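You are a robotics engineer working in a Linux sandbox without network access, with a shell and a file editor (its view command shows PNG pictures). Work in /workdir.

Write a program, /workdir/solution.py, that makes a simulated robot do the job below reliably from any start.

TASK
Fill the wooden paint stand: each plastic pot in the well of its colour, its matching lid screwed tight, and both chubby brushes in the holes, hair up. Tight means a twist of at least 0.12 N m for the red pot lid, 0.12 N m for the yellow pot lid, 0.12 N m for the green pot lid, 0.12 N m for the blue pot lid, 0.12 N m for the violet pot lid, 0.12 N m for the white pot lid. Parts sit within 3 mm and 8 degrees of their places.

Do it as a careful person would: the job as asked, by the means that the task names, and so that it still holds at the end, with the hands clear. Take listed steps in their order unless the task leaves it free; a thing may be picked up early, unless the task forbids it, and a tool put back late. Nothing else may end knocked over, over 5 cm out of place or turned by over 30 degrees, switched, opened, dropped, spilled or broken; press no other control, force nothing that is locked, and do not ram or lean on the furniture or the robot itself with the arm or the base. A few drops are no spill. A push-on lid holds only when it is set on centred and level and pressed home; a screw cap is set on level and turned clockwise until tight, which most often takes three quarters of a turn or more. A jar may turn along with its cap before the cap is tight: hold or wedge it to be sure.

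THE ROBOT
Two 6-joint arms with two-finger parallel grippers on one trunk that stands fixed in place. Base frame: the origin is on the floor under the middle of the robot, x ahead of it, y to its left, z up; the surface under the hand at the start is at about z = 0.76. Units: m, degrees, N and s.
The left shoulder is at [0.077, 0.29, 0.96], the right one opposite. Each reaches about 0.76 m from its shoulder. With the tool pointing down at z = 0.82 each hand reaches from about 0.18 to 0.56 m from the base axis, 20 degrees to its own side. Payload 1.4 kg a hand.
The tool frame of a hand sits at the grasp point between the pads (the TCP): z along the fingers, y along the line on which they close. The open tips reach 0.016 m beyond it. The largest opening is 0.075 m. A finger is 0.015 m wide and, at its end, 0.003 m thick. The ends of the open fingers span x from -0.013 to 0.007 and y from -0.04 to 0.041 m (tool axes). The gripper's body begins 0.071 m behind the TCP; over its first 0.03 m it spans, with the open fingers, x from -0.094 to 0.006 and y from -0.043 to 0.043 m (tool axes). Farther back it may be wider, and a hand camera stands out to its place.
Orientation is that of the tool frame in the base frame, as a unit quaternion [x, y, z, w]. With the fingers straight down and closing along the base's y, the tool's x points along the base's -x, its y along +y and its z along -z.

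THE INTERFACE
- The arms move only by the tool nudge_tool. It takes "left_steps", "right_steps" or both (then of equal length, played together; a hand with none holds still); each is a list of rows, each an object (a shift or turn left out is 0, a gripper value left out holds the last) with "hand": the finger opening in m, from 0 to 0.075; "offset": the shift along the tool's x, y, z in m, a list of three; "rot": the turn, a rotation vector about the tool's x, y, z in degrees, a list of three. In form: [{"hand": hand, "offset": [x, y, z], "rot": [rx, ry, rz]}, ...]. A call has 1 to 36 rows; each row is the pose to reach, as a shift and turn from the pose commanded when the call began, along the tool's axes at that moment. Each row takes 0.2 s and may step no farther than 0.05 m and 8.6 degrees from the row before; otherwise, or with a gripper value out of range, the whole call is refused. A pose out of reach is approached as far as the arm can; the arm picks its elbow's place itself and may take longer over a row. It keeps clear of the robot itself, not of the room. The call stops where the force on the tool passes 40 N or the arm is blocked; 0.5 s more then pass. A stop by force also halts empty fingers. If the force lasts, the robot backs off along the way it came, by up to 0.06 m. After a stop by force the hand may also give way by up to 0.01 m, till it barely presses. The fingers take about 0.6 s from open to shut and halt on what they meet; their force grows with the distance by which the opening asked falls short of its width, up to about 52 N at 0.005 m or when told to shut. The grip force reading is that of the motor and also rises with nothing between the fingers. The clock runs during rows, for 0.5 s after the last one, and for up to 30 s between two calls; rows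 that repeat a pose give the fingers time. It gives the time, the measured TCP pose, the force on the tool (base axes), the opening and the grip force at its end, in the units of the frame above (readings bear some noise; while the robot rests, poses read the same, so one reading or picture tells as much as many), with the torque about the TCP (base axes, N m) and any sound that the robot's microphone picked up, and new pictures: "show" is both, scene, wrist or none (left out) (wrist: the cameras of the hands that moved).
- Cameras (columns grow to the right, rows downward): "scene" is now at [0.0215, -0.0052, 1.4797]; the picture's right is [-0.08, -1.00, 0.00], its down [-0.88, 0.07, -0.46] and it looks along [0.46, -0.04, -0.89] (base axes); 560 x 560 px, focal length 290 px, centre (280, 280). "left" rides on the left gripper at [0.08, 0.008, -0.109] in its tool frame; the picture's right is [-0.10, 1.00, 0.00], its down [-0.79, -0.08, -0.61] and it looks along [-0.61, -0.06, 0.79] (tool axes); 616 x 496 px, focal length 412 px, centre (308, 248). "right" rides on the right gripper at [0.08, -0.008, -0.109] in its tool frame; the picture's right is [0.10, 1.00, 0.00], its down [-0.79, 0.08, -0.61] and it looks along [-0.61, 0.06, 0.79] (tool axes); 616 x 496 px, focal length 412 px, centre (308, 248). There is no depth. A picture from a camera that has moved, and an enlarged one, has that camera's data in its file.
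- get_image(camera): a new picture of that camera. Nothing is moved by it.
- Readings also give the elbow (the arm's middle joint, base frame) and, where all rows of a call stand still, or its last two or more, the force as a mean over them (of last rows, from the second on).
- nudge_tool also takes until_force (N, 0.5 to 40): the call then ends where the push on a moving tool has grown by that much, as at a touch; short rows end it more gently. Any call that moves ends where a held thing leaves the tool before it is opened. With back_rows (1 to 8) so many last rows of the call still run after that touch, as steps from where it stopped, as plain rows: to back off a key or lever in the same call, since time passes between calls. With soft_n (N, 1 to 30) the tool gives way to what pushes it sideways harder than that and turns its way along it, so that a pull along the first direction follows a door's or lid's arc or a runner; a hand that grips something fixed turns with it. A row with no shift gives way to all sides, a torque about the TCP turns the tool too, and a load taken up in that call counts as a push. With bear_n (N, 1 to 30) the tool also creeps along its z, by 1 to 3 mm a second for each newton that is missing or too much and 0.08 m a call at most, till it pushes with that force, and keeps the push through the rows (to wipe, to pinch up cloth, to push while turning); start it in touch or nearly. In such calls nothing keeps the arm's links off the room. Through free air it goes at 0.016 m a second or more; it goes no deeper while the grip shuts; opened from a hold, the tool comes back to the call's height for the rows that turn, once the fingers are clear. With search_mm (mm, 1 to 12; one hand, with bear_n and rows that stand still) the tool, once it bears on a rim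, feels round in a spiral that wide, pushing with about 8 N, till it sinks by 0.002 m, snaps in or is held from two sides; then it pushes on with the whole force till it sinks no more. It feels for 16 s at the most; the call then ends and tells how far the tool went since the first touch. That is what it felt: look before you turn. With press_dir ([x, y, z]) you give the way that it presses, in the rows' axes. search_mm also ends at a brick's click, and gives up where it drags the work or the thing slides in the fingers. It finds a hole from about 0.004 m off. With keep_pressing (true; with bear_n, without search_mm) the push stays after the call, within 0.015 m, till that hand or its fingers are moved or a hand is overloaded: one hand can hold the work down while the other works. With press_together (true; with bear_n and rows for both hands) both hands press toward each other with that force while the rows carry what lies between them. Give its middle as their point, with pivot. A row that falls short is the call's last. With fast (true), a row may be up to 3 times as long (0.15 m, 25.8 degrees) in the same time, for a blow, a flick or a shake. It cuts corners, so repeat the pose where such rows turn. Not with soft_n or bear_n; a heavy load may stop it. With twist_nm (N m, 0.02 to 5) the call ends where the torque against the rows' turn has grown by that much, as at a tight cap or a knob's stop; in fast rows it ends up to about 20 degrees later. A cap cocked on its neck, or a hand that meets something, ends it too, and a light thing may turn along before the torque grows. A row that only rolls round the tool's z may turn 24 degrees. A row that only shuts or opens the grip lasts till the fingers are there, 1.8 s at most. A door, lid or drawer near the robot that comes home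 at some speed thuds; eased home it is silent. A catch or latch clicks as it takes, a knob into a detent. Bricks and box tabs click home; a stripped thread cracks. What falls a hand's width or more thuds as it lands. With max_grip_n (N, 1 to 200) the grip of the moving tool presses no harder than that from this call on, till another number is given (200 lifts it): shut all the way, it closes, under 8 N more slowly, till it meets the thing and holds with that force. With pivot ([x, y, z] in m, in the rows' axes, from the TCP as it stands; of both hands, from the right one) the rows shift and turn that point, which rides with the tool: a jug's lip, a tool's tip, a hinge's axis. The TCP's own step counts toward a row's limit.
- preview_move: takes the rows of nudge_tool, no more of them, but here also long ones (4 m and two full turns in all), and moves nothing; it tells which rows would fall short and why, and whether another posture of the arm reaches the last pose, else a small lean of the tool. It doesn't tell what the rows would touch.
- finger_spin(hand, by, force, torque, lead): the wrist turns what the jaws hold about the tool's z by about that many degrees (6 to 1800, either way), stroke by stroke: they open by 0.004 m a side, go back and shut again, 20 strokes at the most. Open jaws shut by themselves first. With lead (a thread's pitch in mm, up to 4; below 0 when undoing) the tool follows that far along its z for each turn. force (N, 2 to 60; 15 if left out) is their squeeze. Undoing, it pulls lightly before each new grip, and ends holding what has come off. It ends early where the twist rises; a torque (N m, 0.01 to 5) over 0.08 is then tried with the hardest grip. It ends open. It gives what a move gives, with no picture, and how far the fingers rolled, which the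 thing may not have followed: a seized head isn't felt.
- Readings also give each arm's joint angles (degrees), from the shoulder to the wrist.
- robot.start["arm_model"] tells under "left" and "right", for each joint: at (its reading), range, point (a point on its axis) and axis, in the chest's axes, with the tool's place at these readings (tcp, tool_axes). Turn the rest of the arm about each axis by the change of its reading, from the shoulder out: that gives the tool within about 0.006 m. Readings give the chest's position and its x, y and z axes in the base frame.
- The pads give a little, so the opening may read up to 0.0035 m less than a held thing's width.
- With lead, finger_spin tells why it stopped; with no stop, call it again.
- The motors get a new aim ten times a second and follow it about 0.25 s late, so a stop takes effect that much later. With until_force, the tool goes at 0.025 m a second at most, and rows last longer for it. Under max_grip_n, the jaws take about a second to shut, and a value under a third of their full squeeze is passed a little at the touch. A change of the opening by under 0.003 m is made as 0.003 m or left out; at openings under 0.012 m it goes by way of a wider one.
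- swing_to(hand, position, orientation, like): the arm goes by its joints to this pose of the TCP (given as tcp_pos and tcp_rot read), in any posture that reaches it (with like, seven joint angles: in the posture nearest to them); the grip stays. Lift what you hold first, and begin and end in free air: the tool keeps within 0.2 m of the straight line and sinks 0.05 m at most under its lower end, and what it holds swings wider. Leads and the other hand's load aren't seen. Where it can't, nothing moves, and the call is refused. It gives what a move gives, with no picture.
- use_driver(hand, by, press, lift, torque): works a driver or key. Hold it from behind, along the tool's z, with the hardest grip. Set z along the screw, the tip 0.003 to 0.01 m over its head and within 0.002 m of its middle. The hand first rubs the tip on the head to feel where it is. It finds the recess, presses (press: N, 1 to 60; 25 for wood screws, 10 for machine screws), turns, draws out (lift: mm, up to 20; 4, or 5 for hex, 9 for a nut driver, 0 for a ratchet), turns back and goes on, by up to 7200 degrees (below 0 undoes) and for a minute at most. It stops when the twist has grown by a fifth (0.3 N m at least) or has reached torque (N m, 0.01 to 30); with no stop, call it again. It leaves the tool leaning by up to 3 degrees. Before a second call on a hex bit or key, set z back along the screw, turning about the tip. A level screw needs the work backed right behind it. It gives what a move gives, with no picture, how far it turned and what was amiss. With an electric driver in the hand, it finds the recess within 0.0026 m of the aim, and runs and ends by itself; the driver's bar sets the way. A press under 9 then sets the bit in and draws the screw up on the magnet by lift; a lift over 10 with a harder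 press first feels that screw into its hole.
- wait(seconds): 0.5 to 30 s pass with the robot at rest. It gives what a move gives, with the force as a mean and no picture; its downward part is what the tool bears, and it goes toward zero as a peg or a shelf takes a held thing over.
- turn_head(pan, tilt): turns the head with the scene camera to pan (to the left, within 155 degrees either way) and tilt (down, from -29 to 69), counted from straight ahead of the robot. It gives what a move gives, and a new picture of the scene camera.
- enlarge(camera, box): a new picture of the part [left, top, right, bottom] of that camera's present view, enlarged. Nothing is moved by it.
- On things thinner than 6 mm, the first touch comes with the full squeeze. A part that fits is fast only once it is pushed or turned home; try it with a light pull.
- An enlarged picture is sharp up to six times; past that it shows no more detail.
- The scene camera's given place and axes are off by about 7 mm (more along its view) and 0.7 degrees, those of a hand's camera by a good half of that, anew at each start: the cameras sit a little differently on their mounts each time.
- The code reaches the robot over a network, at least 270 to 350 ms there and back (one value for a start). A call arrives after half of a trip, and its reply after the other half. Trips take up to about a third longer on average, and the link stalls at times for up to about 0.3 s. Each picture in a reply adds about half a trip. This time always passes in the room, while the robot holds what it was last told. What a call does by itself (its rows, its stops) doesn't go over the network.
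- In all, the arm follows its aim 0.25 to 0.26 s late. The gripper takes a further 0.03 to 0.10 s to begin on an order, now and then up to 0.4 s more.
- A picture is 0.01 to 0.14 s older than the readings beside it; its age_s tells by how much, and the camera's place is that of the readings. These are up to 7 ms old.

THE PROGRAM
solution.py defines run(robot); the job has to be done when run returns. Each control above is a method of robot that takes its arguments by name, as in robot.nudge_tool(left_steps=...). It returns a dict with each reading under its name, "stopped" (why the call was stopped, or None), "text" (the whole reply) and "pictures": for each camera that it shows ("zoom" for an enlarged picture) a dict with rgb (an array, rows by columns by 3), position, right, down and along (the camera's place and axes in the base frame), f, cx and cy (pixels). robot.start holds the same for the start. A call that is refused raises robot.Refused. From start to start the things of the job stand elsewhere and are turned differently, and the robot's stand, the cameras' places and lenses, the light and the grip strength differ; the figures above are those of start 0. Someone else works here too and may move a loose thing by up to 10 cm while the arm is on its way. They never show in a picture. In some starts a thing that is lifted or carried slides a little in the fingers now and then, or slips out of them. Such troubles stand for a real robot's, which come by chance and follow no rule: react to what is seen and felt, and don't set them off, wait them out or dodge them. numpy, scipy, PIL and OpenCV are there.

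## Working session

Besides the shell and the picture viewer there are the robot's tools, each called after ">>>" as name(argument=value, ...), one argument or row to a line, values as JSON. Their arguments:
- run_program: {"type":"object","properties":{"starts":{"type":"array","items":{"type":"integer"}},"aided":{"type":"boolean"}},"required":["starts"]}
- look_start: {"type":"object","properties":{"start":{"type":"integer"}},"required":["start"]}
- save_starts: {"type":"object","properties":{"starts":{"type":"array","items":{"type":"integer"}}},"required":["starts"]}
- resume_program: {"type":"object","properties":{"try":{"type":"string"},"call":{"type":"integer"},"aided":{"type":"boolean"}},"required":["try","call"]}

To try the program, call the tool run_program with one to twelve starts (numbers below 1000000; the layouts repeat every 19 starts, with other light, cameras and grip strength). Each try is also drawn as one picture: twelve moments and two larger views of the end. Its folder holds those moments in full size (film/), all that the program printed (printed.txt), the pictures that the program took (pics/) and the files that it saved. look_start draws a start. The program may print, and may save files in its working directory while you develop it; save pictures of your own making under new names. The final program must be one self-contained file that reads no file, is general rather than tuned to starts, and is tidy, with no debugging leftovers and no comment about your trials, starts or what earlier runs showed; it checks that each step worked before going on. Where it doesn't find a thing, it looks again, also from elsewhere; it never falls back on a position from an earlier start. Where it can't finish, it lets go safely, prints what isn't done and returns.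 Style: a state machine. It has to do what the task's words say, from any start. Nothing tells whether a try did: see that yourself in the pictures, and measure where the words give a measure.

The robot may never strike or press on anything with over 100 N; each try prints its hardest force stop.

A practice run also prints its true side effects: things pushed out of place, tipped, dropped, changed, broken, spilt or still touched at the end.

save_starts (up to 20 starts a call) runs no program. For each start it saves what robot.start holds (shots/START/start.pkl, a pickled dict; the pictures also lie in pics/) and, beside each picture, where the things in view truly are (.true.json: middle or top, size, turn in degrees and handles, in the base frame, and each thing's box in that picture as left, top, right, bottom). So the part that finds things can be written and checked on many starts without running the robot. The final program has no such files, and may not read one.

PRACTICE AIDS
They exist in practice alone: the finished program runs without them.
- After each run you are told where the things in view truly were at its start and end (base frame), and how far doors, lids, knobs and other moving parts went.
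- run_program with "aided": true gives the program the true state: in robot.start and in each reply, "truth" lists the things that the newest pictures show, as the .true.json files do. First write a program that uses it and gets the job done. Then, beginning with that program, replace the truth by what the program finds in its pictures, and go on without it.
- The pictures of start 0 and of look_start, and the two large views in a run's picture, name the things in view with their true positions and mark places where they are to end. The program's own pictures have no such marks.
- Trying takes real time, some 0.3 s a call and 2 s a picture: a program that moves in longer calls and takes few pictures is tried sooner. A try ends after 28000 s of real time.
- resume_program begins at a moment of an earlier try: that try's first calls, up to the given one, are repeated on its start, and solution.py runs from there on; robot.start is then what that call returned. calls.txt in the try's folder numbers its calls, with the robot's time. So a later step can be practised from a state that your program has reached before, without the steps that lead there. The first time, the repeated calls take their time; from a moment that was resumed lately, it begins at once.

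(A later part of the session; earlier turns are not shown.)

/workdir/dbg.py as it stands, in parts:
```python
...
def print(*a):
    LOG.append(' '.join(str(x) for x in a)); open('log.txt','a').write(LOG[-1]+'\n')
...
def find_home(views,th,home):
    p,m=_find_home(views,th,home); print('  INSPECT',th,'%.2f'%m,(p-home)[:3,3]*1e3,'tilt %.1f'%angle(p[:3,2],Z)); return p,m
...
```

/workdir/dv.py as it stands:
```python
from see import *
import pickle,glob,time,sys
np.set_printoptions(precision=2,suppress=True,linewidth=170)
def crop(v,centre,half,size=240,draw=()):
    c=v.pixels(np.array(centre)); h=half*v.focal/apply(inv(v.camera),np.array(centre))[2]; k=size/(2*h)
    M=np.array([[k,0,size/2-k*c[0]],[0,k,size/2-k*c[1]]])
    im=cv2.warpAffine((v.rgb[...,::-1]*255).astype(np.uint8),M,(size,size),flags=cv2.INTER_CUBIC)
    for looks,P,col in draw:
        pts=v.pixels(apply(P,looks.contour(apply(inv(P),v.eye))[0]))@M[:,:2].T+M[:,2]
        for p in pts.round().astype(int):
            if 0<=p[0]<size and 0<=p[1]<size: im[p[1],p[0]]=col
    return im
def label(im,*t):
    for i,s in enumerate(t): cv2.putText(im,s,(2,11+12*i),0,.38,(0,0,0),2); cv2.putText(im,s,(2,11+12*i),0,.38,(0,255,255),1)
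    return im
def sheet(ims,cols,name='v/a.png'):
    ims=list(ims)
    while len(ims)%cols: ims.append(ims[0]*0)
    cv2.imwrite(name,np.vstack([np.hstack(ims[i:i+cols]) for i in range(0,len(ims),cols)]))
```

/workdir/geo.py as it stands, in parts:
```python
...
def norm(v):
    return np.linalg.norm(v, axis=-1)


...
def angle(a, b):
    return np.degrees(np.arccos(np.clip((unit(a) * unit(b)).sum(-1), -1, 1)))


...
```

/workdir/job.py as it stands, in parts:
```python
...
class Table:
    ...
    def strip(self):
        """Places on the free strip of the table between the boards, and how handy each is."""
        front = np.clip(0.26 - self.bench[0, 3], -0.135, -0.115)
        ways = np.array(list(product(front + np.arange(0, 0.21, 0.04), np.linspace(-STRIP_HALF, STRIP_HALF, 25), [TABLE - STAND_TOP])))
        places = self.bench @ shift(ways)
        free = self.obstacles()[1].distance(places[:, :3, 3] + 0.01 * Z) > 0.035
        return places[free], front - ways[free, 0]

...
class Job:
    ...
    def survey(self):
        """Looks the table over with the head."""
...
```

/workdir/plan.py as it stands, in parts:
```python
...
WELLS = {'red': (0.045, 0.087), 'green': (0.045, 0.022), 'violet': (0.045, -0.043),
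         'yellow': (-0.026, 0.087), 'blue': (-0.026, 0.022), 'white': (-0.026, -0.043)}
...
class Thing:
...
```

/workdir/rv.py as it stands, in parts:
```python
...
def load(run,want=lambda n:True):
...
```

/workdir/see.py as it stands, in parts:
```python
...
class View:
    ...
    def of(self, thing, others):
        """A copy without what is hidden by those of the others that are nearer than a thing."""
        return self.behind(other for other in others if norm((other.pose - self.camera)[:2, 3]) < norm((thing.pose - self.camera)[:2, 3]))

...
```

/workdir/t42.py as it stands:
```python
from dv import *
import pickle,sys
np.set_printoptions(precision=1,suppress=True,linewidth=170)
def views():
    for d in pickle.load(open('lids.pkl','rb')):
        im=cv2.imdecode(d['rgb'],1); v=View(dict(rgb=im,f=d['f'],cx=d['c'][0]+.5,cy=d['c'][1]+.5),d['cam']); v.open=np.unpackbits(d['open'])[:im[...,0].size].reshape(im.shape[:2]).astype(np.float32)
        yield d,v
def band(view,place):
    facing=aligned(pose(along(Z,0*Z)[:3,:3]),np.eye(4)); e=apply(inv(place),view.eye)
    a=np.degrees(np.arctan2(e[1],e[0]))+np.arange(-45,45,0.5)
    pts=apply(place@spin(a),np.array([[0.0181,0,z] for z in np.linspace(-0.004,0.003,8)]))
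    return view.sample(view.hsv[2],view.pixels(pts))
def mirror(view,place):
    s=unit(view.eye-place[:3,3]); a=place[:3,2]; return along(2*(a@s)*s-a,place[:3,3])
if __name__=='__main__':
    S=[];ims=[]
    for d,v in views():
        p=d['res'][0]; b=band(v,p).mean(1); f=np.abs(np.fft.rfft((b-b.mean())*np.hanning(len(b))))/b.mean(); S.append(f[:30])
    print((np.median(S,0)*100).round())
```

```bash
cd /workdir && grep -v "stops so far" runs/049_start100/log.txt | awk '/plant_brush/{f=1} f' | head -60; echo -----; sed -n 296,326p runs/049_start104/log.txt
```

```text
#1573 plant_brush chubby brush t=2962 real=1827
  #1577 rest chubby brush 1  [356.5 100.6 782.2] m0.73 err [-0.  -3.4 -1.8] tilt 90/90
  #1580 rest chubby brush 2  [356.  104.7 784.7] m0.78 err [-0.5  0.7  0.7] tilt 90/90
  #1587 take left chubby brush grip [41.6 -0.  10.6] lean -82/-0.0 w 10.3
  #1589 DROP chubby brush at [354.  107.2 852. ] axis [ 1.  0. -0.]
trouble: injected drop
#1592 recover chubby brush t=2999 real=1844
#1594 survey chubby brush t=3003 real=1846
  lost []
#1599 plant_brush chubby brush t=3010 real=1855
  #1603 rest chubby brush 1  [353.5 105.6 784.6] m0.80 err [-1.  -0.4  0.6] tilt 91/90
  #1606 rest chubby brush 2  [353.9 107.  785. ] m0.78 err [-0.7  1.   1. ] tilt 90/90
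  #1613 take left chubby brush grip [40.9  0.  11.8] lean -82/-0.0 w 10.1
  #1622 anchor [-0.4 -0.7 -0.7] [ 0.2  0.  -0.1]
  #1626 anchor [-2.3  1.4  0.6] [ 0.2  0.2 -0. ]
  #1628 held left chubby brush 2  moved [1.  2.1 1.8] 0.5 deg m0.82 err [ 0.   0.5 -0.8] tilt 0/1
  #1640 LAG left cmd [ 394.4 -191.5  867.3] read [ 403.5 -198.8  908.6] deg [-0.5 -6.5 -1.3] q [-60.3  42.2 105.8 -51.4 -19.3  -4.6]
  #1641 LAG left cmd [ 394.3 -191.4  867.2] read [ 403.4 -203.3  908.7] deg [ 0.2 -7.  -2. ] q [-60.4  42.9 105.1 -51.9 -18.7  -5.1]
  #1647 LAG left cmd [ 396.5 -192.1  866.7] read [ 405.8 -199.3  907.9] deg [-0.5 -6.5 -1.2] q [-60.2  42.6 105.3 -51.1 -19.2  -4.5]
  #1648 LAG left cmd [ 396.5 -192.   866.6] read [ 408.8 -202.9  908.1] deg [-0.4 -7.2 -1.7] q [-60.   43.5 104.2 -51.6 -19.1  -4.7]
  #1654 LAG left cmd [ 391.3 -189.9  867.1] read [ 401.6 -196.8  907.6] deg [-0.8 -6.6 -0.9] q [-60.4  41.9 106.6 -51.6 -19.3  -4.1]
  #1655 LAG left cmd [ 391.3 -189.9  867. ] read [ 404.6 -199.   908.1] deg [-0.7 -7.1 -1.8] q [-60.2  42.5 105.8 -52.  -19.1  -4.8]
  #1672 LAG left cmd [ 395.8 -190.4  866.5] read [ 405.9 -197.8  907.4] deg [-0.5 -6.7 -1.1] q [-60.   42.5 105.8 -51.7 -18.8  -4.1]
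  #1673 LAG left cmd [ 395.8 -190.4  866.3] read [ 409.3 -201.8  907.6] deg [-0.6 -6.9 -1.9] q [-59.9  43.4 104.3 -51.2 -18.8  -4.9]
  #1689 LAG left cmd [ 393.3 -192.7  869.4] read [ 402.4 -200.   906.6] deg [-0.6 -6.  -1. ] q [-60.5  42.4 105.6 -51.  -19.2  -4.4]
  #1690 LAG left cmd [ 393.3 -192.6  869.2] read [ 403.4 -201.7  904.7] deg [-0.2 -6.3 -1.7] q [-60.3  43.1 105.3 -51.5 -18.6  -5.1]
  #1710 INSERT left chubby brush False [ 1.2  1.4 39.2] tilt 0.4 grip [41.9  2.1 13.6] lean -83/0.2 w 10.1 pecks 7
  #1714 anchor [-1.4 -0.2 -0.2] [ 0.3  0.  -0.2]
  #1718 anchor [ 1.  -1.  -0.6] [ 0.2  0.1 -0.1]
  #1720 held left chubby brush 2  moved [ -2.8  -1.3 -22.5] 33.3 deg m0.80 err [-1.1  0.5 -2.3] tilt 33/33
trouble: the left arm stopped in row 2 (left hand): the force on the tool passed its limit at 40 N (the readings are from after the stop); the commanded pose is now the measured one
#1725 recover chubby brush t=3267 real=2025
#1725 survey chubby brush t=3267 real=2025
  lost []
#1730 plant_brush chubby brush t=3278 real=2035
  #1738 held left chubby brush 1  moved [-0.6  1.7 -3.5] 0.4 deg m0.81 err [2.2 1.5 1.4] tilt 61/61
  #1741 held left chubby brush 2  moved [-0.1 -1.  -2.7] 0.5 deg m0.59 err [ 0.2  2.1 -0.7] tilt 60/61
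  #1748 take right chubby brush grip [0.3 0.  5.7] lean 60/-0.0 w 10.8
  #1748 met at [-58.1   2.4 868.1] axis [-0.7 -0.5  0.5]
  #1762 anchor [-0.9  0.3 -0.5] [-0.  -0.1 -0.2]
  #1765 anchor [ 0.3  0.3 -0.7] [-0.1  0.   0.1]
  #1767 held right chubby brush 2  moved [-0.8 -1.2  1. ] 0.4 deg m0.94 err [-1.2  0.3 -1.5] tilt 0/0
  #1777 INSERT right chubby brush True [ 0.4 -0.9 -1. ] tilt 1.6 grip [-0.5 -1.2  6.7] lean 60/0.4 w 10.8 pecks 1
  SEATED chubby brush off [0.7 0.3 1. ] tilt 0
#1781 inspect_brush chubby brush t=3405 real=2114
  #1784 anchor [-3.2  1.4  0.4] [0.2 0.3 0.1]
  #1788 anchor [-1.3  1.1 -0.3] [0.  0.1 0. ]
  INSPECT chubby brush 0.88 [ 0.3  0.7 -0.7] tilt 0.3
#1790 survey chubby brush t=3430 real=2124
  lost []
#1793 plant_brush chubby brush t=3430 real=2127
  #1798 rest chubby brush 1  [ 302.2 -290.3  784.8] m0.63 err [-2.4 -0.3  0.8] tilt 91/90
  #1802 rest chubby brush 2  [ 301.8 -290.9  784.2] m0.72 err [-2.8 -0.9  0.2] tilt 90/90
  #1809 take right chubby brush grip [-18.  -0.  -3.] lean -67/0.0 w 10.8
  #1818 anchor [ 0.6  0.4 -0.7] [-0.1 -0.1  0.1]
  #1822 anchor [ 0.8  0.2 -0.8] [ 0. -0.  0.]
  #1824 held right chubby brush 2  moved [0.2 1.  0.4] 0.4 deg m0.90 err [-0.6  1.  -1.8] tilt 0/0
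  #1834 INSERT right chubby brush True [ 1.6  0.7 -1.3] tilt 1.9 grip [-17.8   1.   -2.6] lean -67/-0.4 w 10.8 pecks 1
  SEATED chubby brush off [ 0.7 -0.2  1. ] tilt 0
#1838 inspect_brush chubby brush t=3525 real=2180
-----
#1562 survey chubby brush t=2952 real=1860
  lost []
#1565 plant_brush chubby brush t=2952 real=1863
  #1570 rest chubby brush 1  [ 468.9 -264.8  783.9] m0.71 err [ 1.8 -2.4 -0.1] tilt 91/90
  #1573 rest chubby brush 2  [ 469.  -264.3  783.7] m0.74 err [ 1.9 -1.9 -0.3] tilt 90/90
  #1580 take right chubby brush grip [42. -0. 13.] lean -83/0.0 w 10.1
  #1590 anchor [-0.2  1.1 -0.3] [ 0.  -0.2  0.2]
  #1593 anchor [-0.9  0.7 -0.3] [-0.  -0.2  0.2]
  #1595 held right chubby brush 2  moved [ 6.7 -1.8  0.8] 0.3 deg m0.88 err [ 1.7 -0.1 -5.1] tilt 1/1
  #1600 anchor [-0.3  0.9 -0.3] [ 0.1 -0.2  0.1]
  #1603 anchor [-0.5  0.9 -0.2] [ 0.  -0.2  0.1]
  #1605 held right chubby brush 2  moved [-2.7 -0.3 -1.2] 0.2 deg m0.88 err [ 1.2 -0.5 -2.1] tilt 0/0
  #1614 LAG right cmd [ 425.1 -161.4  874.1] read [ 429.2 -149.4  911.5] deg [-3.4 -5.9 -4.4] q [  1.8  17.9 147.5 -62.8 -60.5 -15. ]
  #1615 LAG right cmd [ 425.1 -161.5  874. ] read [ 430.9 -148.7  911.5] deg [-4.1 -6.  -5. ] q [  1.7  18.3 146.6 -61.9 -61.3 -15.9]
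  #1616 LAG right cmd [ 428.6 -154.5  882.8] read [ 431.4 -146.7  911.7] deg [-2.8 -4.  -4. ] q [  1.8  23.  148.5 -76.4 -60.3  -8.3]
  #1627 LAG right cmd [ 425.  -158.5  875.4] read [ 430.5 -145.8  910.5] deg [-2.8 -5.6 -4.1] q [  2.7  18.  147.5 -62.9 -58.8 -14.3]
  #1628 LAG right cmd [ 428.6 -151.6  884. ] read [ 431.5 -143.4  910.4] deg [-2.7 -3.7 -3.8] q [  2.6  23.  148.5 -76.  -59.2  -8.1]
  #1647 LAG right cmd [ 423.9 -160.9  873.5] read [ 429.2 -148.1  909.1] deg [-3.4 -5.7 -4.4] q [  2.1  18.3 147.4 -62.7 -60.1 -15.2]
  #1648 LAG right cmd [ 427.5 -154.   882. ] read [ 430.6 -144.   908.5] deg [-3.  -4.1 -4.2] q [  2.3  23.8 148.6 -77.3 -59.9  -8.4]
  #1655 LAG right cmd [ 422.8 -158.8  874.3] read [ 426.7 -146.9  904.9] deg [-2.9 -5.  -3.4] q [  2.7  18.1 148.3 -62.6 -58.4 -14.6]
  #1656 INSERT right chubby brush True [ -2.4  -0.1 -11.2] tilt 0.7 grip [46.1 -2.1 12.6] lean -83/-0.1 w 10.1 pecks 4
  SEATED chubby brush off [-0.1 -1.4  1. ] tilt 1
#1661 inspect_brush chubby brush t=3138 real=1992
  #1664 anchor [ 0.7 -0.6 -0.4] [ 0.3  0.2 -0.2]
  #1667 anchor [ 0.5  1.2 -0.8] [ 0.1 -0.1 -0.1]
  INSPECT chubby brush 0.29 [-1.3 -0.7 -0.6] tilt 0.7
  #1673 anchor [-0.8 -0.3 -1. ] [ 0.2 -0.   0.1]
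  #1677 anchor [ 0.1  0.3 -0.6] [-0.  -0.  -0.3]
  INSPECT chubby brush 0.14 [ 0.4 -4.6 -0.5] tilt 3.1
trouble: the chubby brush does not stand upright in its hole
#1679 recover chubby brush t=3190 real=2010
```

```bash
cd /workdir && cat runs/04[6-9]_*/log.txt | grep -E "held.*brush 2" | awk '{print}' | grep -E "tilt [0-9]/" | sed -e 's/.*err //' | head -80
```

```text
[ 2.   0.6 -1.2] tilt 2/2
[ 1.6  0.2 -1.9] tilt 1/1
[ 1.3  0.2 -1.8] tilt 1/1
[ 0.8  0.9 -0.9] tilt 0/1
[-0.  -0.1 -0.8] tilt 1/1
[ 0.8  0.1 -0.7] tilt 2/2
[ 0.4  0.  -1. ] tilt 2/2
[ 0.1  0.5 -1.5] tilt 1/2
[ 0.7  0.4 -1.5] tilt 3/3
[ 1.1  0.1 -1. ] tilt 0/0
[ 0.3 -0.8 -1.6] tilt 1/2
[ 0.4  0.5 -1.1] tilt 0/0
[ 0.9  1.  -0.7] tilt 1/0
[ 1.1 -0.5 -1.2] tilt 1/1
[ 1.  -0.3 -5.4] tilt 0/1
[-0.2 -0.2 -0.9] tilt 1/1
[-1.4  0.6 -4.1] tilt 1/1
[ 1.5  1.6 -1.8] tilt 1/1
[ 0.5  0.6 -1.2] tilt 1/0
[ 1.9 -0.1 -1.3] tilt 1/1
[ 1.2  1.  -1.3] tilt 1/2
[ 1.3  0.2 -1.6] tilt 1/1
[ 0.4 -0.  -0.6] tilt 4/4
[ 2.3  0.  -0.8] tilt 1/1
[ 1.2 -0.4 -2.2] tilt 1/1
[ 0.   0.5 -0.8] tilt 0/1
[-1.2  0.3 -1.5] tilt 0/0
[-0.6  1.  -1.8] tilt 0/0
[0.9 0.  1.5] tilt 0/0
[ 0.4 -0.8 -3.7] tilt 3/3
[ 0.2 -0.7 -1.5] tilt 0/0
[ 0.5  0.4 -1.8] tilt 1/1
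[ 2.   0.9 -1.9] tilt 1/1
[ 1.2  0.7 -1.5] tilt 0/0
[ 1.7 -0.1 -5.1] tilt 1/1
[ 1.2 -0.5 -2.1] tilt 0/0
[ 0.5 -0.3 -1.9] tilt 2/1
[-0.4  0.  -0.9] tilt 0/0
[-0.6  0.3 -1.6] tilt 0/0
[ 0.1  0.7 -1. ] tilt 1/0
[ 0.2  0.4 -0.8] tilt 0/0
[-0.   0.3 -1.8] tilt 0/0
[-1.1 -0.2 -1.4] tilt 1/1
[-1.1  0.8 -1.3] tilt 1/1
[-0.5 -0.3 -1.1] tilt 1/1
[-0.5  0.6 -1.2] tilt 1/1
[ 1.1  1.2 -1. ] tilt 1/1
[ 1.5 -0.5 -1.3] tilt 0/0
[ 0.6  0.1 -1. ] tilt 0/0
[ 0.6 -0.5 -0.6] tilt 2/2
```

```bash
cd /workdir && grep -H "INSERT.*brush" runs/04[0-9]_*/log.txt | sed -e 's/runs\///; s/\/log.txt://; s/chubby brush//' | awk '{$2="";print}' | cut -c1-170
```

```text
048_start12  INSERT right True [ 1.6 0.8 -0.3] tilt 1.1 grip [43.9 -2.4 16.1] lean -84/-0.2 w 9.9 beside [0. 0.]
048_start12  INSERT left True [ 1.9 -2.6 -0.4] tilt 1.4 grip [42.2 1. 9. ] lean -83/0.4 w 10.2 beside [0. 0.]
048_start13  INSERT right True [ 1.3 1.8 -0.2] tilt 1.8 grip [45.8 -0.9 12.7] lean -83/-0.3 w 10.2 beside [0. 0.]
048_start13  INSERT left True [ 0.1 -1. -0.7] tilt 0.9 grip [40. 2.3 5.8] lean -90/-0.3 w 10.0 beside [0. 0.]
048_start14  INSERT right True [1.3 2.3 0.1] tilt 1.3 grip [44.9 -2.9 11.6] lean -81/-0.4 w 10.1 beside [0. 0.]
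048_start14  INSERT left True [ 1.7 -2. -0.1] tilt 1.4 grip [40.8 1.8 14.5] lean -84/0.5 w 10.1 beside [0. 0.]
048_start15  INSERT right True [0.8 0.9 0.1] tilt 1.4 grip [43. -1.2 10.1] lean -84/-0.2 w 10.2 beside [0. 0.]
048_start15  INSERT left True [ 1.4 -2.2 -0.7] tilt 1.5 grip [42.8 1.4 9.7] lean -84/0.4 w 10.2 beside [0. 0.]
048_start17  INSERT right True [ 0.2 1. -0.7] tilt 1.0 grip [46.6 -2.2 10.5] lean -85/-0.6 w 10.3 beside [0. 0.]
048_start17  INSERT left True [ 0.1 -2.3 -0.2] tilt 1.3 grip [48. 1.7 12.5] lean -83/0.2 w 10.3 beside [0. 0.]
048_start18  INSERT left True [-0.5 -0.7 -0.7] tilt 0.2 grip [42.6 0.9 16.7] lean -75/0.6 w 10.3 beside [0. 0.]
048_start18  INSERT left True [ 1.2 -0.2 -0.2] tilt 0.8 grip [42.4 2. 6.6] lean -90/0.7 w 10.3 beside [0. 0.]
048_start2  INSERT right True [ 1.4 2. -0.7] tilt 1.4 grip [43.6 -1.7 15.2] lean -83/-0.0 w 10.1 beside [0. 0.]
048_start2  INSERT left True [ 0.1 -0.8 -4.7] tilt 0.4 grip [48.7 1.7 6.3] lean -89/0.6 w 10.1 beside [0. 0.]
048_start3  INSERT right True [ 1.1 1.7 -0.3] tilt 1.4 grip [41.1 -1.2 10.5] lean -82/-0.2 w 10.1 beside [0. 0.]
048_start3  INSERT left True [ 2.1 -2.3 -2.8] tilt 1.1 grip [46.3 0.7 10.9] lean -83/0.3 w 10.1 beside [0. 0.]
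048_start5  INSERT left True [ 3.1 -0.8 -0.6] tilt 0.9 grip [43.9 2.4 12.6] lean -83/0.4 w 10.2 beside [0. 0.]
048_start5  INSERT right True [ 1. 1.4 -1.1] tilt 1.8 grip [-19.5 0.4 -3.1] lean -68/0.4 w 10.9 beside [0. 0.]
048_start7  INSERT right True [ 0.9 1.6 -0.5] tilt 1.2 grip [ 1.4 -2. 11.6] lean -74/-1.1 w 10.6 beside [0. 0.]
048_start7  INSERT left True [ 1.3 -1.2 0.4] tilt 1.0 grip [44.2 0.9 10.3] lean -83/1.0 w 10.1 beside [0. 0.]
048_start8  INSERT right True [ 2.2 2.8 -0.9] tilt 1.0 grip [41. -1. 12.1] lean -81/-0.1 w 10.0 beside [0. 0.]
048_start8  INSERT left True [ 1.2 -2. 0.9] tilt 1.6 grip [45.1 2.4 11.1] lean -86/0.3 w 10.0 beside [0. 0.]
048_start9  INSERT right True [ 1.3 0.8 -0.6] tilt 1.0 grip [44. -2.6 11.1] lean -83/0.0 w 10.1 beside [0. 0.]
048_start9  INSERT left True [ 0.5 -1.2 -0.9] tilt 1.2 grip [42.5 2.5 5.4] lean -91/-0.0 w 10.1 beside [0. 0.]
049_start100  INSERT left False [ 1.2 1.4 39.2] tilt 0.4 grip [41.9 2.1 13.6] lean -83/0.2 w 10.1 pecks 7
049_start100  INSERT right True [ 0.4 -0.9 -1. ] tilt 1.6 grip [-0.5 -1.2 6.7] lean 60/0.4 w 10.8 pecks 1
049_start100  INSERT right True [ 1.6 0.7 -1.3] tilt 1.9 grip [-17.8 1. -2.6] lean -67/-0.4 w 10.8 pecks 1
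049_start101  INSERT left True [ 0. -1.2 2. ] tilt 0.6 grip [-1.4 2.9 6.7] lean -60/-0.2 w 10.6 pecks 1
049_start102  INSERT left True [-0.5 -1.5 -0.9] tilt 0.7 grip [44.1 -1.5 10.9] lean -85/0.5 w 10.1 pecks 1
049_start102  INSERT right True [ 0.4 0.2 -1. ] tilt 1.2 grip [-14.1 -2.8 0.8] lean -67/-0.3 w 10.9 pecks 1
049_start103  INSERT right True [ 1.2 1.7 -0.5] tilt 1.1 grip [44.3 -0.3 11. ] lean -83/-0.6 w 10.1 pecks 1
049_start104  INSERT left True [ 2.1 -1. 0.1] tilt 1.0 grip [39.9 0.2 19.8] lean -82/-0.1 w 10.1 pecks 1
049_start104  INSERT right True [ -2.4 -0.1 -11.2] tilt 0.7 grip [46.1 -2.1 12.6] lean -83/-0.1 w 10.1 pecks 4
049_start105  INSERT right True [-0.4 1.6 -0.5] tilt 0.9 grip [ 1. -0.4 19.5] lean 59/1.4 w 9.9 pecks 1
049_start105  INSERT left True [ 0.2 -1.6 -0.7] tilt 0.4 grip [39.2 1.8 22.4] lean -67/-0.1 w 10.2 pecks 1
049_start106  INSERT left True [ 1.7 -0.9 -0.5] tilt 0.7 grip [42.5 0.6 10.6] lean -82/0.5 w 10.0 pecks 1
049_start106  INSERT right True [1. 1.8 0. ] tilt 1.3 grip [42.1 -2.3 16.4] lean -75/-0.0 w 10.3 pecks 1
049_start107  INSERT left True [ 1.5 -1.5 0.1] tilt 0.8 grip [41.1 1.3 13.2] lean -82/0.4 w 10.2 pecks 1
049_start107  INSERT right True [ 1. 2. -0.9] tilt 1.4 grip [42.8 -2. 16.5] lean -82/-0.1 w 10.2 pecks 1
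049_start108  INSERT left True [ 1.3 -1.8 -0.7] tilt 0.5 grip [40.4 0.7 17.2] lean -81/0.7 w 10.3 pecks 1
049_start108  INSERT right True [ 2.8 2.4 -0.1] tilt 2.1 grip [45.5 -0.5 12.9] lean -83/-0.5 w 10.3 pecks 1
049_start109  INSERT right True [ 2. 1.9 -0.1] tilt 1.1 grip [45.6 -1.1 19.7] lean -81/-0.5 w 10.0 pecks 1
049_start109  INSERT right True [ 0.7 0.5 -0.3] tilt 1.1 grip [-17.9 -1.2 -1.2] lean -67/-0.5 w 10.9 pecks 1
049_start110  INSERT left True [ 0.2 0.3 -0.5] tilt 1.0 grip [41.8 1.2 10.6] lean -84/0.3 w 10.3 pecks 1
049_start110  INSERT right True [ 1.1 1.2 -0.3] tilt 1.1 grip [42. -2.2 10.1] lean -82/-0.2 w 10.3 pecks 1
049_start111  INSERT right True [ 0.3 0.1 -0.6] tilt 0.5 grip [41.4 -1.1 16. ] lean -75/-0.1 w 10.3 pecks 1
049_start111  INSERT right True [-0.4 -0.1 -1.1] tilt 1.5 grip [40.9 0.7 3.4] lean -92/-0.0 w 10.1 pecks 1
```

```bash
cd /workdir && sed -n 1540,1548p runs/049_start104/calls.txt | cut -c1-250; ls runs/049_start104 | head -20; sed -n 1604,1620p runs/049_start104/calls.txt | cut -c1-200
```

```text
1540 2896.5 s nudge_tool
1541 2899.0 s nudge_tool
1542 2900.2 s nudge_tool
1543 2901.4 s nudge_tool
1544 2903.3 s nudge_tool
1545 2905.7 s nudge_tool
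1546 2907.6 s nudge_tool
1547 2908.6 s nudge_tool
1548 2910.0 s nudge_tool
calls.txt
cases.pkl
film
film.png
log.txt
pics
printed.txt
solution.py
state_0000_set_up.pkl
state_0004_survey.pkl
state_0007_calibrate.pkl
state_0028_calibrate.pkl
state_0049_stage_pot.pkl
state_0076_set_lid.pkl
state_0086_recover.pkl
state_0086_survey.pkl
state_0090_set_lid.pkl
state_0090_stage_pot.pkl
state_0130_screw_lid.pkl
state_0168_tighten_lid.pkl
1604 3046.6 s nudge_tool
1605 3048.7 s nudge_tool
1606 3051.1 s nudge_tool
1607 3052.3 s nudge_tool
1608 3053.6 s nudge_tool
1609 3055.2 s nudge_tool
1610 3056.5 s nudge_tool
1611 3057.7 s nudge_tool
1612 3058.8 s nudge_tool
1613 3060.4 s nudge_tool
1614 3062.8 s nudge_tool
1615 3068.5 s nudge_tool
1616 3070.3 s nudge_tool
1617 3073.4 s nudge_tool
1618 3074.6 s nudge_tool
1619 3075.8 s nudge_tool
1620 3077.1 s nudge_tool
```

```bash
cd /workdir && cat > t43.py <<'E'
import glob,re,collections
C=collections.Counter()
for run in sorted(glob.glob('runs/04[89]_*')):
    T={int(l.split()[0]):float(l.split()[1]) for l in open(run+'/calls.txt') if l[0].isdigit()}
    for l in open(run+'/log.txt'):
        m=re.match(r'\s*#(\d+) INSERT (\w+) \w+ (\w+) (\w+)',l)
        if m:
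            n=int(m[1]); d=[round(T[k+1]-T[k],1) for k in range(n-4,n+1)]
            rub=any(x>5 for x in d[:-1])
            C[m[3],rub]+=1
            if rub: print(run,l.strip()[:120],d)
print(C)
E
python3 t43.py
```

```text
runs/048_start18 #1368 INSERT left chubby brush True [ 1.2 -0.2 -0.2] tilt 0.8 grip [42.4  2.   6.6] lean -90/0.7 w 10.3 beside [0. 0.] [1.8, 2.5, 5.7, 1.8, 1.2]
runs/048_start7 #271 INSERT right red jar True [-0.7 -0.3 -2.4] tilt 0.7 grip [ 1.5  0.4 26.2] lean 2/0.5 w 35.6 beside [0. 0.] [1.5, 2.5, 5.7, 1.5, 1.5]
runs/048_start9 #256 INSERT left red jar True [-0.2 -0.3 -0.9] tilt 0.2 grip [ 3.6  0.2 24.7] lean -26/-0.3 w 35.6 beside [0. 0.] [1.7, 2.6, 5.6, 1.5, 1.4]
runs/049_start101 #365 INSERT left red jar True [-3.2  1.1 -1. ] tilt 0.8 grip [ 9.   0.1 21.3] lean -40/0.3 w 35.8 pecks 2 [1.6, 2.4, 5.6, 1.8, 1.4]
runs/049_start104 #1025 INSERT right yellow jar True [ 0.5 -0.3 -2.1] tilt 0.7 grip [ 0.1 -0.3 26.7] lean 1/0.5 w 35.8 pecks 1 [1.9, 2.4, 5.6, 1.5, 1.4]
runs/049_start107 #531 INSERT left green jar True [ 0.4  0.2 -1.6] tilt 0.3 grip [-1.5 -0.1 23.1] lean 8/0.4 w 35.8 pecks 1 [1.7, 2.4, 5.7, 1.5, 1.5]
runs/049_start108 #1126 INSERT right yellow jar True [ 0.6 -1.1 -2. ] tilt 0.1 grip [ 2.2 -0.3 31.4] lean 1/0.7 w 36.0 pecks 1 [1.9, 2.5, 5.7, 1.4, 1.5]
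Counter({('lid', False): 145, ('jar', False): 135, ('brush', False): 46, ('jar', True): 6, ('brush', True): 1})
```

```bash
cd /workdir && awk '/#4[89][0-9] |#5[0-9][0-9] /' runs/049_start110/log.txt | cut -c1-200 | head -40; python3 rv.py 049_start110 515-535
```

```text
#482 stage_pot violet t=920 real=652
  #487 rest violet pot 1  [398.  279.7 788.9] m0.88 err [-1.4  0.4  1.9] tilt 0/0
  #490 rest violet pot 2  [397.2 281.2 789.5] m0.86 err [-2.1  2.   2.5] tilt 0/0
  #497 take left violet pot grip [-0.6  0.   4.9] lean 0/-0.0 w 34.7
  #500 held left violet pot 1  moved [-0.9  0.2  1.5] 1.0 deg m0.91 err [-2.1  1.3  0.9] tilt 1/0
  #503 held left violet pot 1  moved [-0.1  0.   0.1] 0.0 deg m0.85 err [-0.5 -0.5 -0.7] tilt 0/1
  #509 down left [286.2 -37.6 779. ]
#509 set_lid violet t=972 real=673
  #516 rest violet lid 1  [ 302.2 -294.   772.4] m0.94 err [ 0.9 -2.3  0.4] tilt 23/20
  #519 rest violet lid 2  [ 302.5 -295.3  772.6] m0.90 err [ 1.2 -3.5  0.6] tilt 23/20
  #526 take right violet lid grip [-1.1 -0.  10.9] lean 15/-0.0 w 35.5
  #529 held right violet lid 1  moved [-2.5 -0.2  2.9] 25.9 deg m0.80 err [ 0.  -2.2  5.8] tilt 6/79
  #532 held right violet lid 1  moved [-0.6  0.   1.1] 0.5 deg m0.78 err [-2.3 -1.6  4. ] tilt 0/83
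  #534 rest violet pot 1  [284.3 -38.6 779.2] m0.83 err [-1.  -0.9  0.2] tilt 0/0
  #549 LAG right cmd [260.9 -48.1 801.2] read [277.4 -31.5 833. ] deg [ 0.3 -6.  -0. ] q [ 51.   22.4 111.5  34.2   0.6   2.6]
  #550 LAG right cmd [261.  -48.2 817.2] read [276.6 -32.1 834. ] deg [ 0.2 -5.8 -0. ] q [ 51.   22.3 111.4  34.6   0.5   2.6]
  #551 LAG right cmd [260.6 -48.6 811.4] read [277.3 -32.3 833.3] deg [ 0.3 -6.  -0. ] q [ 50.9  22.4 111.5  34.3   0.5   2.5]
  #552 LAG right cmd [257.5 -51.2 805. ] read [276.8 -31.7 833.1] deg [ 0.2 -6.8  0. ] q [ 50.9  22.6 111.2  34.6   0.3   2.7]
  #553 LAG right cmd [254.4 -54.6 798.1] read [276.2 -31.3 832.3] deg [ 0.1 -7.7 -0.2] q [ 51.   22.7 111.3  34.5   0.3   2.5]
  #554 LAG right cmd [254.2 -54.6 779.9] read [276.1 -31.4 828.3] deg [ 0.1 -7.5 -0. ] q [ 51.   23.3 111.4  34.    0.3   2.7]
  #555 LAG right cmd [253.3 -55.4 768.3] read [275.8 -31.9 826.1] deg [ 0.1 -7.8 -0. ] q [ 51.   23.5 111.8  33.4   0.3   2.7]
  #565 LAG right cmd [274.2 -32.7 783.4] read [275.9 -31.5 830.8] deg [-0.  -1.3 -0. ] q [ 51.1  23.2 111.   34.8   0.5   2.9]
  #566 LAG right cmd [273.5 -33.1 771.6] read [277.6 -29.3 827.5] deg [-0.  -2.  -0.1] q [ 51.1  23.6 111.2  33.6   0.5   2.8]
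  #585 INSERT right violet lid True [ -4.4  -5.5 -18.7] tilt 1.2 grip [-4.2 -0.1 14.8] lean -10/-0.2 w 35.5 pecks 3
#587 screw_lid violet t=1102 real=733
#591 recover violet t=1110 real=736
#591 survey violet t=1110 real=736
#596 stage_pot violet t=1119 real=751
```

View /workdir/v/a.png

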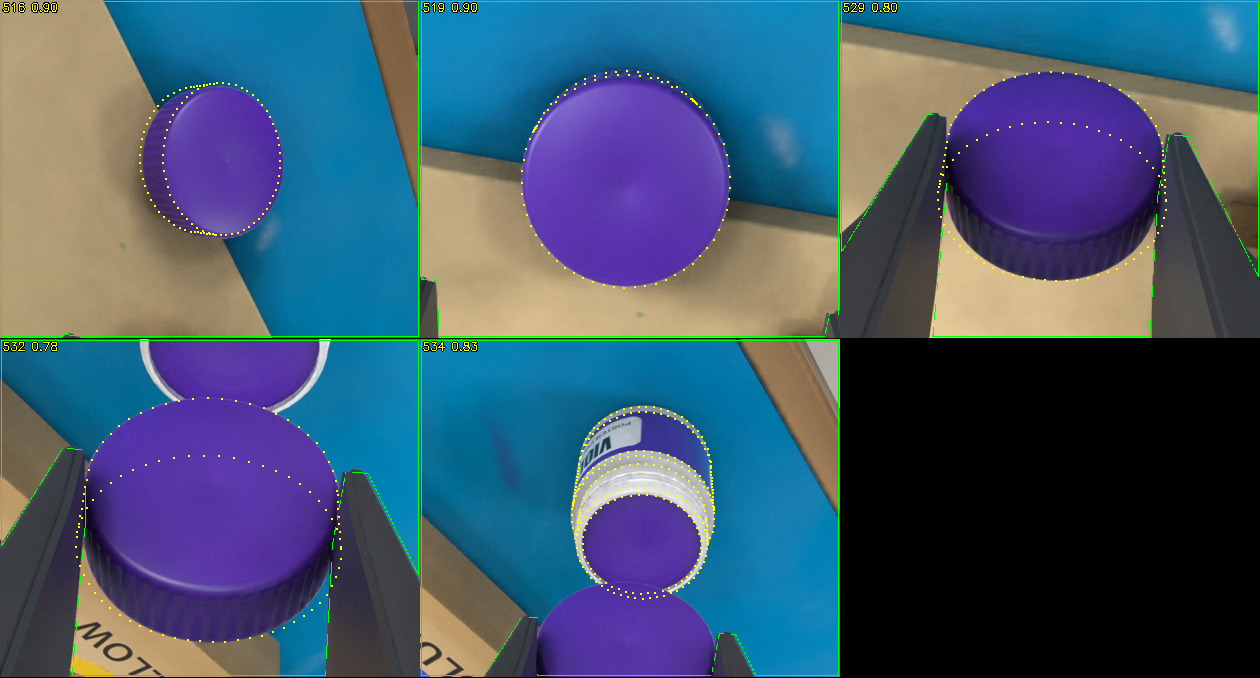

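```bash
cd /workdir && cat > t44.py <<'E'
from t42 import *
def ribs(view,place):
    b=band(view,place).mean(1); f=np.abs(np.fft.rfft((b-b.mean())*np.hanning(len(b))))/b.mean()
    return norm(f[10:15])
R=[]
for d,v in views():
    p=d['res'][0]; slant=angle(p[:3,2],v.eye-p[:3,3])
    R.append((ribs(v,p),ribs(v,mirror(v,p)),slant,d['res'][1],d['run'],d['n'],d['thing'][1],angle(p[:3,2],d['args'][0][:3,2])))
a=np.array([r[:4] for r in R])
for c in WELLS:
    k=np.array([r[6]==c for r in R]); print(c,k.sum(),'fit',np.percentile(a[k,0],[0,5,50,95])*100,'mirror',np.percentile(a[k,1],[5,50,95,100])*100)
for r in sorted(R,key=lambda r:r[0]/r[1])[:25]: print('%.2f %.2f slant %.0f m%.2f'%r[:4],*r[4:7],'chg %.0f'%r[7])
print(np.percentile([r[7] for r in R],[50,90,95,98,99,100]))
E
python3 t44.py
```

```text
red 73 fit [ 25.1  50.5 186.6 296.1] mirror [  9.1  18.3  89.7 423.3]
green 75 fit [ 49.8  79.  184.6 321.9] mirror [  8.   15.6 122.4 308.1]
violet 80 fit [  4.8  52.6 219.3 318.8] mirror [  7.8  17.9 118.1 398.4]
yellow 72 fit [  3.5  61.1 165.2 316.4] mirror [  9.6  16.7 106.  229.7]
blue 76 fit [ 56.4  86.1 205.4 329.7] mirror [  8.   16.5 110.9 313.9]
white 76 fit [ 38.1  61.5 201.9 309. ] mirror [  7.3  14.9  71.8 307.2]
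0.05 1.11 slant 45 m0.80 049_start110 [529] violet chg 26
0.05 0.97 slant 44 m0.78 049_start110 [532] violet chg 0
0.04 0.15 slant 35 m0.96 048_start15 [769] yellow chg 2
1.91 3.98 slant 40 m0.90 048_start17 [830] violet chg 3
2.15 4.23 slant 35 m0.92 049_start110 [119] red chg 1
1.66 3.14 slant 36 m0.89 048_start9 [899] blue chg 1
1.75 3.07 slant 33 m0.87 049_start100 [1421] white chg 1
1.34 2.30 slant 35 m0.90 048_start7 [785] yellow chg 0
2.05 3.40 slant 39 m0.92 049_start105 [146] red chg 1
2.09 3.08 slant 37 m0.93 049_start109 [352] green chg 1
0.46 0.56 slant 38 m0.90 048_start8 [99] red chg 2
0.50 0.58 slant 35 m0.89 049_start106 [323] green chg 1
2.16 2.21 slant 38 m0.91 049_start105 [348] green chg 2
2.21 2.24 slant 38 m0.89 049_start105 [994] blue chg 0
2.36 2.19 slant 38 m0.86 049_start102 [700] violet chg 1
2.17 1.97 slant 37 m0.90 048_start7 [560] violet chg 0
1.44 1.30 slant 35 m0.91 049_start102 [976] yellow chg 1
1.07 0.92 slant 36 m0.98 049_start109 [349] green chg 1
0.53 0.45 slant 86 m0.88 049_start101 [711] violet chg 0
0.55 0.45 slant 48 m0.91 048_start14 [504] violet chg 0
0.65 0.52 slant 31 m0.89 048_start9 [552] violet chg 0
0.79 0.62 slant 34 m0.91 048_start14 [100] red chg 0
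0.52 0.40 slant 36 m0.90 049_start104 [899] yellow chg 0
1.53 1.16 slant 37 m0.92 048_start18 [100] red chg 3
0.85 0.63 slant 21 m0.93 048_start5 [146] red chg 2
[ 1.3  2.8  5.8  6.4  6.8 25.9]
```

```bash
cd /workdir && cat > t45.py <<'E'
from dv import *
import collections
M=collections.defaultdict(list)
for run in sorted(glob.glob('runs/04[89]_*')):
    for c in pickle.load(open(run+'/cases.pkl','rb')):
        if c[0]=='find_near' and c[5][0] is not None and len(c[1])==1 and c[4][1][1]<0.0015:
            M[c[3][0]].append((c[5][1],angle(c[5][0][:3,2],c[4][0][:3,2]),norm((c[5][0]-c[4][0])[:3,3])*1e3,c[3][1],run[5:],c[1][0]))
for k,v in M.items():
    a=np.array([x[:3] for x in v]); print(k,len(v),'merit',np.percentile(a[:,0],[0,1,2,5,10,25,50]),'chg',np.percentile(a[:,1],[50,90,95,98,99,100]),'mm',np.percentile(a[:,2],[50,90,95,98,99,100]))
    for x in sorted(v)[:8]: print('   %.2f %.0f %.0f'%x[:3],*x[3:])
    for x in sorted(v,key=lambda x:-x[1])[:5]: print('      %.2f %.0f %.0f'%x[:3],*x[3:])
E
python3 t45.py
```

```text
pot 320 merit [0.36 0.57 0.6  0.68 0.78 0.86 0.9 ] chg [ 0.76  1.51  1.92  2.5   4.17 19.47] mm [ 0.83  2.3   2.72  3.08  4.72 12.26]
   0.36 5 12 white 048_start8 983
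   0.46 4 1 yellow 048_start5 765
   0.48 3 2 yellow 049_start100 883
   0.57 1 1 yellow 049_start105 758
   0.58 0 2 yellow 049_start100 905
   0.60 0 1 violet 049_start111 546
   0.60 1 0 yellow 049_start101 893
   0.61 1 2 violet 049_start110 1444
      0.64 19 9 white 048_start8 987
      0.36 5 12 white 048_start8 983
      0.87 5 2 yellow 048_start5 769
      0.46 4 1 yellow 048_start5 765
      0.66 4 1 red 049_start110 67
lid 294 merit [0.73 0.76 0.76 0.8  0.87 0.9  0.93] chg [ 0.78  2.01  2.33  3.8   5.94 25.95] mm [0.57 1.42 1.87 2.38 2.79 3.94]
   0.73 2 2 yellow 049_start111 740
   0.73 2 1 white 048_start15 1184
   0.73 0 0 yellow 049_start111 743
   0.76 1 1 white 049_start105 1203
   0.76 0 0 blue 049_start101 1136
   0.76 2 1 white 048_start2 1147
   0.76 1 0 white 049_start103 1164
   0.76 1 1 white 048_start17 1647
      0.80 26 4 violet 049_start110 529
      0.98 7 1 blue 048_start3 972
      0.98 7 1 red 049_start102 126
      0.90 6 3 white 049_start111 1205
      0.94 4 0 yellow 048_start12 827
jar 538 merit [0.53 0.59 0.59 0.64 0.7  0.76 0.8 ] chg [ 0.64  2.56  4.2   5.35  6.11 11.79] mm [0.75 2.24 2.85 3.33 3.81 6.08]
   0.53 2 3 white 048_start5 1564
   0.55 6 4 yellow 049_start106 924
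   0.58 2 2 yellow 049_start101 1064
   0.58 2 1 yellow 049_start103 870
   0.58 1 1 yellow 048_start3 866
   0.58 2 1 yellow 048_start15 883
   0.59 1 0 white 048_start7 1474
   0.59 2 1 yellow 049_start110 907
      0.88 12 4 white 048_start7 1392
      0.70 11 4 white 048_start7 1383
      0.81 10 5 yellow 048_start18 880
      0.73 7 2 blue 048_start13 1337
      0.59 6 2 yellow 049_start109 1008
```

```bash
cd /workdir && cat > t46.py <<'E'
import glob,re,numpy as np,collections
np.set_printoptions(precision=2,suppress=True)
D=collections.defaultdict(list)
for run in sorted(glob.glob('runs/04[89]_*')):
    for l in open(run+'/log.txt'):
        m=re.match(r'\s*INSPECT (\w+) (\w+) (\S+) \[(.*)\] tilt (\S+)',l)
        if m:
            o=np.array(m[4].split(),float); D[m[1]].append((float(m[3]),np.hypot(*o[:2]),float(m[5])))
for k,v in D.items():
    a=np.array(v); print(k,len(a),'merit',np.percentile(a[:,0],[0,5,50]),'off',np.percentile(a[:,1],[50,95,100]),'tilt',np.percentile(a[:,2],[50,95,100]))
E
python3 t46.py; tail -30 runs/049_start100/printed.txt | cut -c1-300; ls runs/049_start100/film; python3 rv.py 049_start100 1847-1850
```

```text
red 24 merit [0.62 0.62 0.66] off [1.13 2.02 3.98] tilt [1.  1.9 1.9]
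green 24 merit [0.66 0.67 0.69] off [1.06 1.79 1.8 ] tilt [1.1 1.7 1.9]
violet 22 merit [0.65 0.67 0.71] off [1.42 2.04 2.11] tilt [1.6  2.87 3.3 ]
yellow 24 merit [0.56 0.57 0.59] off [1.42 2.14 2.3 ] tilt [1.85 3.45 4.  ]
blue 24 merit [0.66 0.68 0.72] off [1.81 2.43 2.5 ] tilt [2.7  7.06 8.2 ]
white 23 merit [0.76 0.77 0.8 ] off [1.63 1.92 2.04] tilt [1.2 2.8 3.3]
chubby 49 merit [0.14 0.62 0.88] off [0.36 2.68 4.62] tilt [0.2 4.3 5.4]
trouble: injected drop
trouble: injected drop
trouble: injected drop
trouble: injected drop
trouble: the left arm stopped in row 2 (left hand): the force on the tool passed its limit at 40 N (the readin
END #1850 t=3549 real=2190 done 8 troubles 6
00_0s.png
01_108s.png
02_175s.png
03_360s.png
04_557s.png
05_943s.png
06_1166s.png
07_1593s.png
08_1963s.png
09_2678s.png
10_3131s.png
11_3551s.png
```

View /workdir/v/a.png

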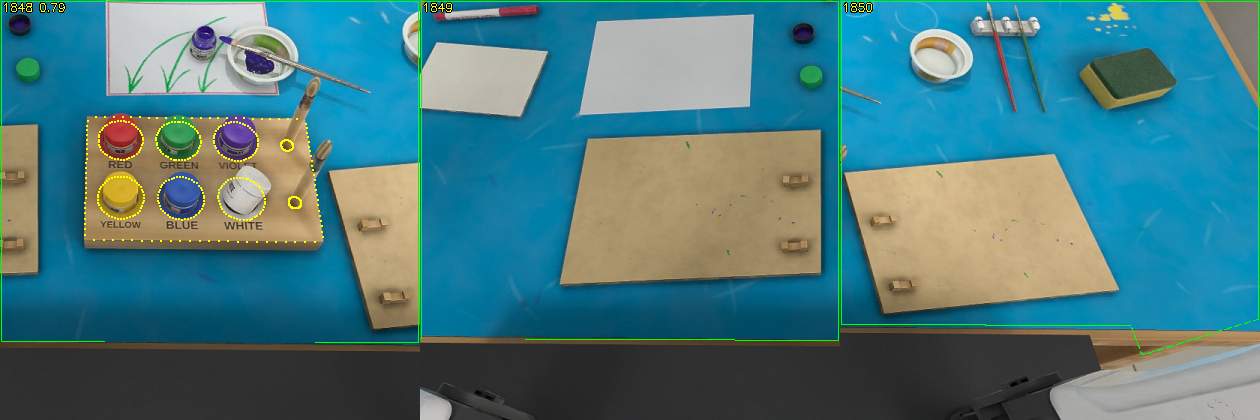

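```bash
cd /workdir && cat > t47.py <<'E'
from rv import *
import glob,re,collections
D=collections.defaultdict(list)
for run in sorted(glob.glob('runs/04[89]_*')):
    f=sorted(glob.glob(run+'/state_*survey.pkl'))[-1]; S=pickle.load(open(f,'rb')); n=S['n']
    V=load(run[5:],lambda k:n<k<n+12); v=[v for k,v in sorted(V.items()) if v.rgb.shape[0]==v.rgb.shape[1]][0]
    th=[Thing(*t) for t in S['table']['things']]; done=[th[i] for i in S['done']]
    out=[]
    for t in done:
        p,m=find_home([v.of(t,[d for d in done if d is not t])],t,t.pose); o=norm((p-t.pose)[:2,3])*1e3
        out.append('%s %.2f %.1f'%(t.colour[:2],m,o))
    print(run[5:],' | '.join(sorted(out)))
E
python3 t47.py
```

```text
048_start12 bl 0.77 1.8 | ch 0.57 0.8 | ch 0.61 1.0 | gr 0.72 1.6 | re 0.67 1.1 | vi 0.76 1.3 | wh 0.82 1.2 | ye 0.60 2.2
048_start13 bl 0.72 1.8 | ch 0.63 5.5 | ch 0.70 5.1 | gr 0.69 1.4 | re 0.67 2.0 | vi 0.74 1.6 | wh 0.79 1.1 | ye 0.61 2.1
048_start14 bl 0.76 2.1 | ch 0.48 4.9 | ch 0.66 0.7 | gr 0.72 1.9 | re 0.70 2.1 | vi 0.76 2.2 | wh 0.79 1.8 | ye 0.63 2.4
048_start15 bl 0.76 2.7 | ch 0.60 4.4 | ch 0.71 0.6 | gr 0.73 1.8 | re 0.69 2.2 | vi 0.77 2.0 | wh 0.80 1.7 | ye 0.64 1.9
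048_start17 bl 0.74 2.4 | ch 0.65 0.8 | ch 0.70 4.7 | gr 0.71 2.7 | re 0.68 1.7 | vi 0.75 2.3 | wh 0.81 1.9 | ye 0.63 2.2
048_start18 bl 0.78 1.9 | ch 0.71 0.7 | ch 0.72 1.1 | gr 0.71 1.5 | re 0.68 2.1 | vi 0.72 1.9 | wh 0.79 0.9 | ye 0.63 2.1
048_start2 bl 0.77 2.3 | ch 0.49 1.6 | ch 0.68 0.3 | gr 0.72 2.0 | re 0.68 1.6 | vi 0.76 1.6 | wh 0.80 1.9 | ye 0.63 2.0
048_start3 bl 0.74 2.2 | ch 0.43 5.1 | ch 0.77 3.9 | gr 0.69 2.1 | re 0.67 2.0 | vi 0.77 1.9 | wh 0.82 1.9 | ye 0.64 2.3
048_start5 bl 0.73 2.2 | ch 0.61 1.2 | ch 0.75 0.8 | gr 0.70 2.3 | re 0.69 2.0 | vi 0.73 1.9 | wh 0.79 1.6 | ye 0.62 2.2
048_start7 bl 0.76 2.5 | ch 0.58 5.0 | ch 0.69 0.8 | gr 0.74 2.5 | re 0.68 1.7 | vi 0.76 1.8 | wh 0.79 1.5 | ye 0.60 2.7
048_start8 bl 0.78 2.7 | ch 0.42 5.2 | ch 0.69 1.8 | gr 0.71 1.6 | re 0.68 1.9 | vi 0.75 2.1 | ye 0.63 2.0
048_start9 bl 0.78 2.2 | ch 0.58 6.0 | ch 0.63 5.2 | gr 0.74 1.4 | re 0.69 1.5 | vi 0.76 2.1 | wh 0.79 1.5 | ye 0.62 1.6
049_start100 bl 0.74 2.1 | ch 0.50 1.3 | ch 0.75 6.1 | gr 0.72 2.4 | re 0.67 1.6 | vi 0.74 1.6 | wh 0.56 2.0 | ye 0.62 2.3
049_start101 bl 0.77 1.2 | ch 0.85 5.7 | gr 0.72 1.4 | re 0.70 1.3 | vi 0.75 1.1 | wh 0.79 1.2 | ye 0.59 1.4
049_start102 bl 0.74 2.4 | ch 0.66 5.1 | ch 0.68 4.2 | gr 0.71 2.4 | re 0.68 2.4 | vi 0.73 1.7 | wh 0.80 1.5 | ye 0.64 2.3
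049_start103 bl 0.77 2.6 | ch 0.43 5.1 | gr 0.71 2.0 | re 0.66 1.6 | vi 0.75 2.1 | wh 0.77 1.6 | ye 0.61 2.4
049_start104 bl 0.77 2.4 | ch 0.85 0.5 | gr 0.73 1.7 | re 0.67 1.7 | vi 0.75 1.6 | wh 0.77 0.8 | ye 0.61 1.6
049_start105 bl 0.79 2.4 | ch 0.42 5.6 | ch 0.59 2.6 | gr 0.73 1.4 | re 0.67 1.3 | vi 0.77 1.6 | wh 0.79 1.6 | ye 0.60 2.1
049_start106 bl 0.74 2.4 | ch 0.48 4.3 | ch 0.73 4.1 | gr 0.72 2.3 | re 0.65 1.8 | vi 0.76 2.2 | wh 0.80 2.1 | ye 0.62 2.8
049_start107 bl 0.76 1.8 | ch 0.64 1.1 | ch 0.67 4.6 | gr 0.70 1.7 | re 0.68 1.6 | vi 0.75 1.7 | wh 0.80 1.5 | ye 0.58 1.9
049_start108 bl 0.76 2.0 | ch 0.58 5.4 | ch 0.60 4.7 | gr 0.70 2.2 | re 0.68 2.0 | vi 0.74 1.7 | wh 0.80 1.1 | ye 0.63 1.4
049_start109 bl 0.76 2.7 | ch 0.43 4.9 | ch 0.71 4.8 | gr 0.72 1.9 | re 0.68 2.2 | vi 0.76 2.3 | wh 0.79 1.9 | ye 0.66 2.3
049_start110 bl 0.76 2.5 | ch 0.68 2.3 | ch 0.68 5.1 | gr 0.72 2.1 | re 0.70 2.5 | wh 0.78 2.0 | ye 0.60 2.4
049_start111 bl 0.74 1.6 | ch 0.58 0.3 | ch 0.66 5.6 | gr 0.72 1.9 | re 0.69 1.4 | wh 0.81 1.2 | ye 0.60 1.4
```

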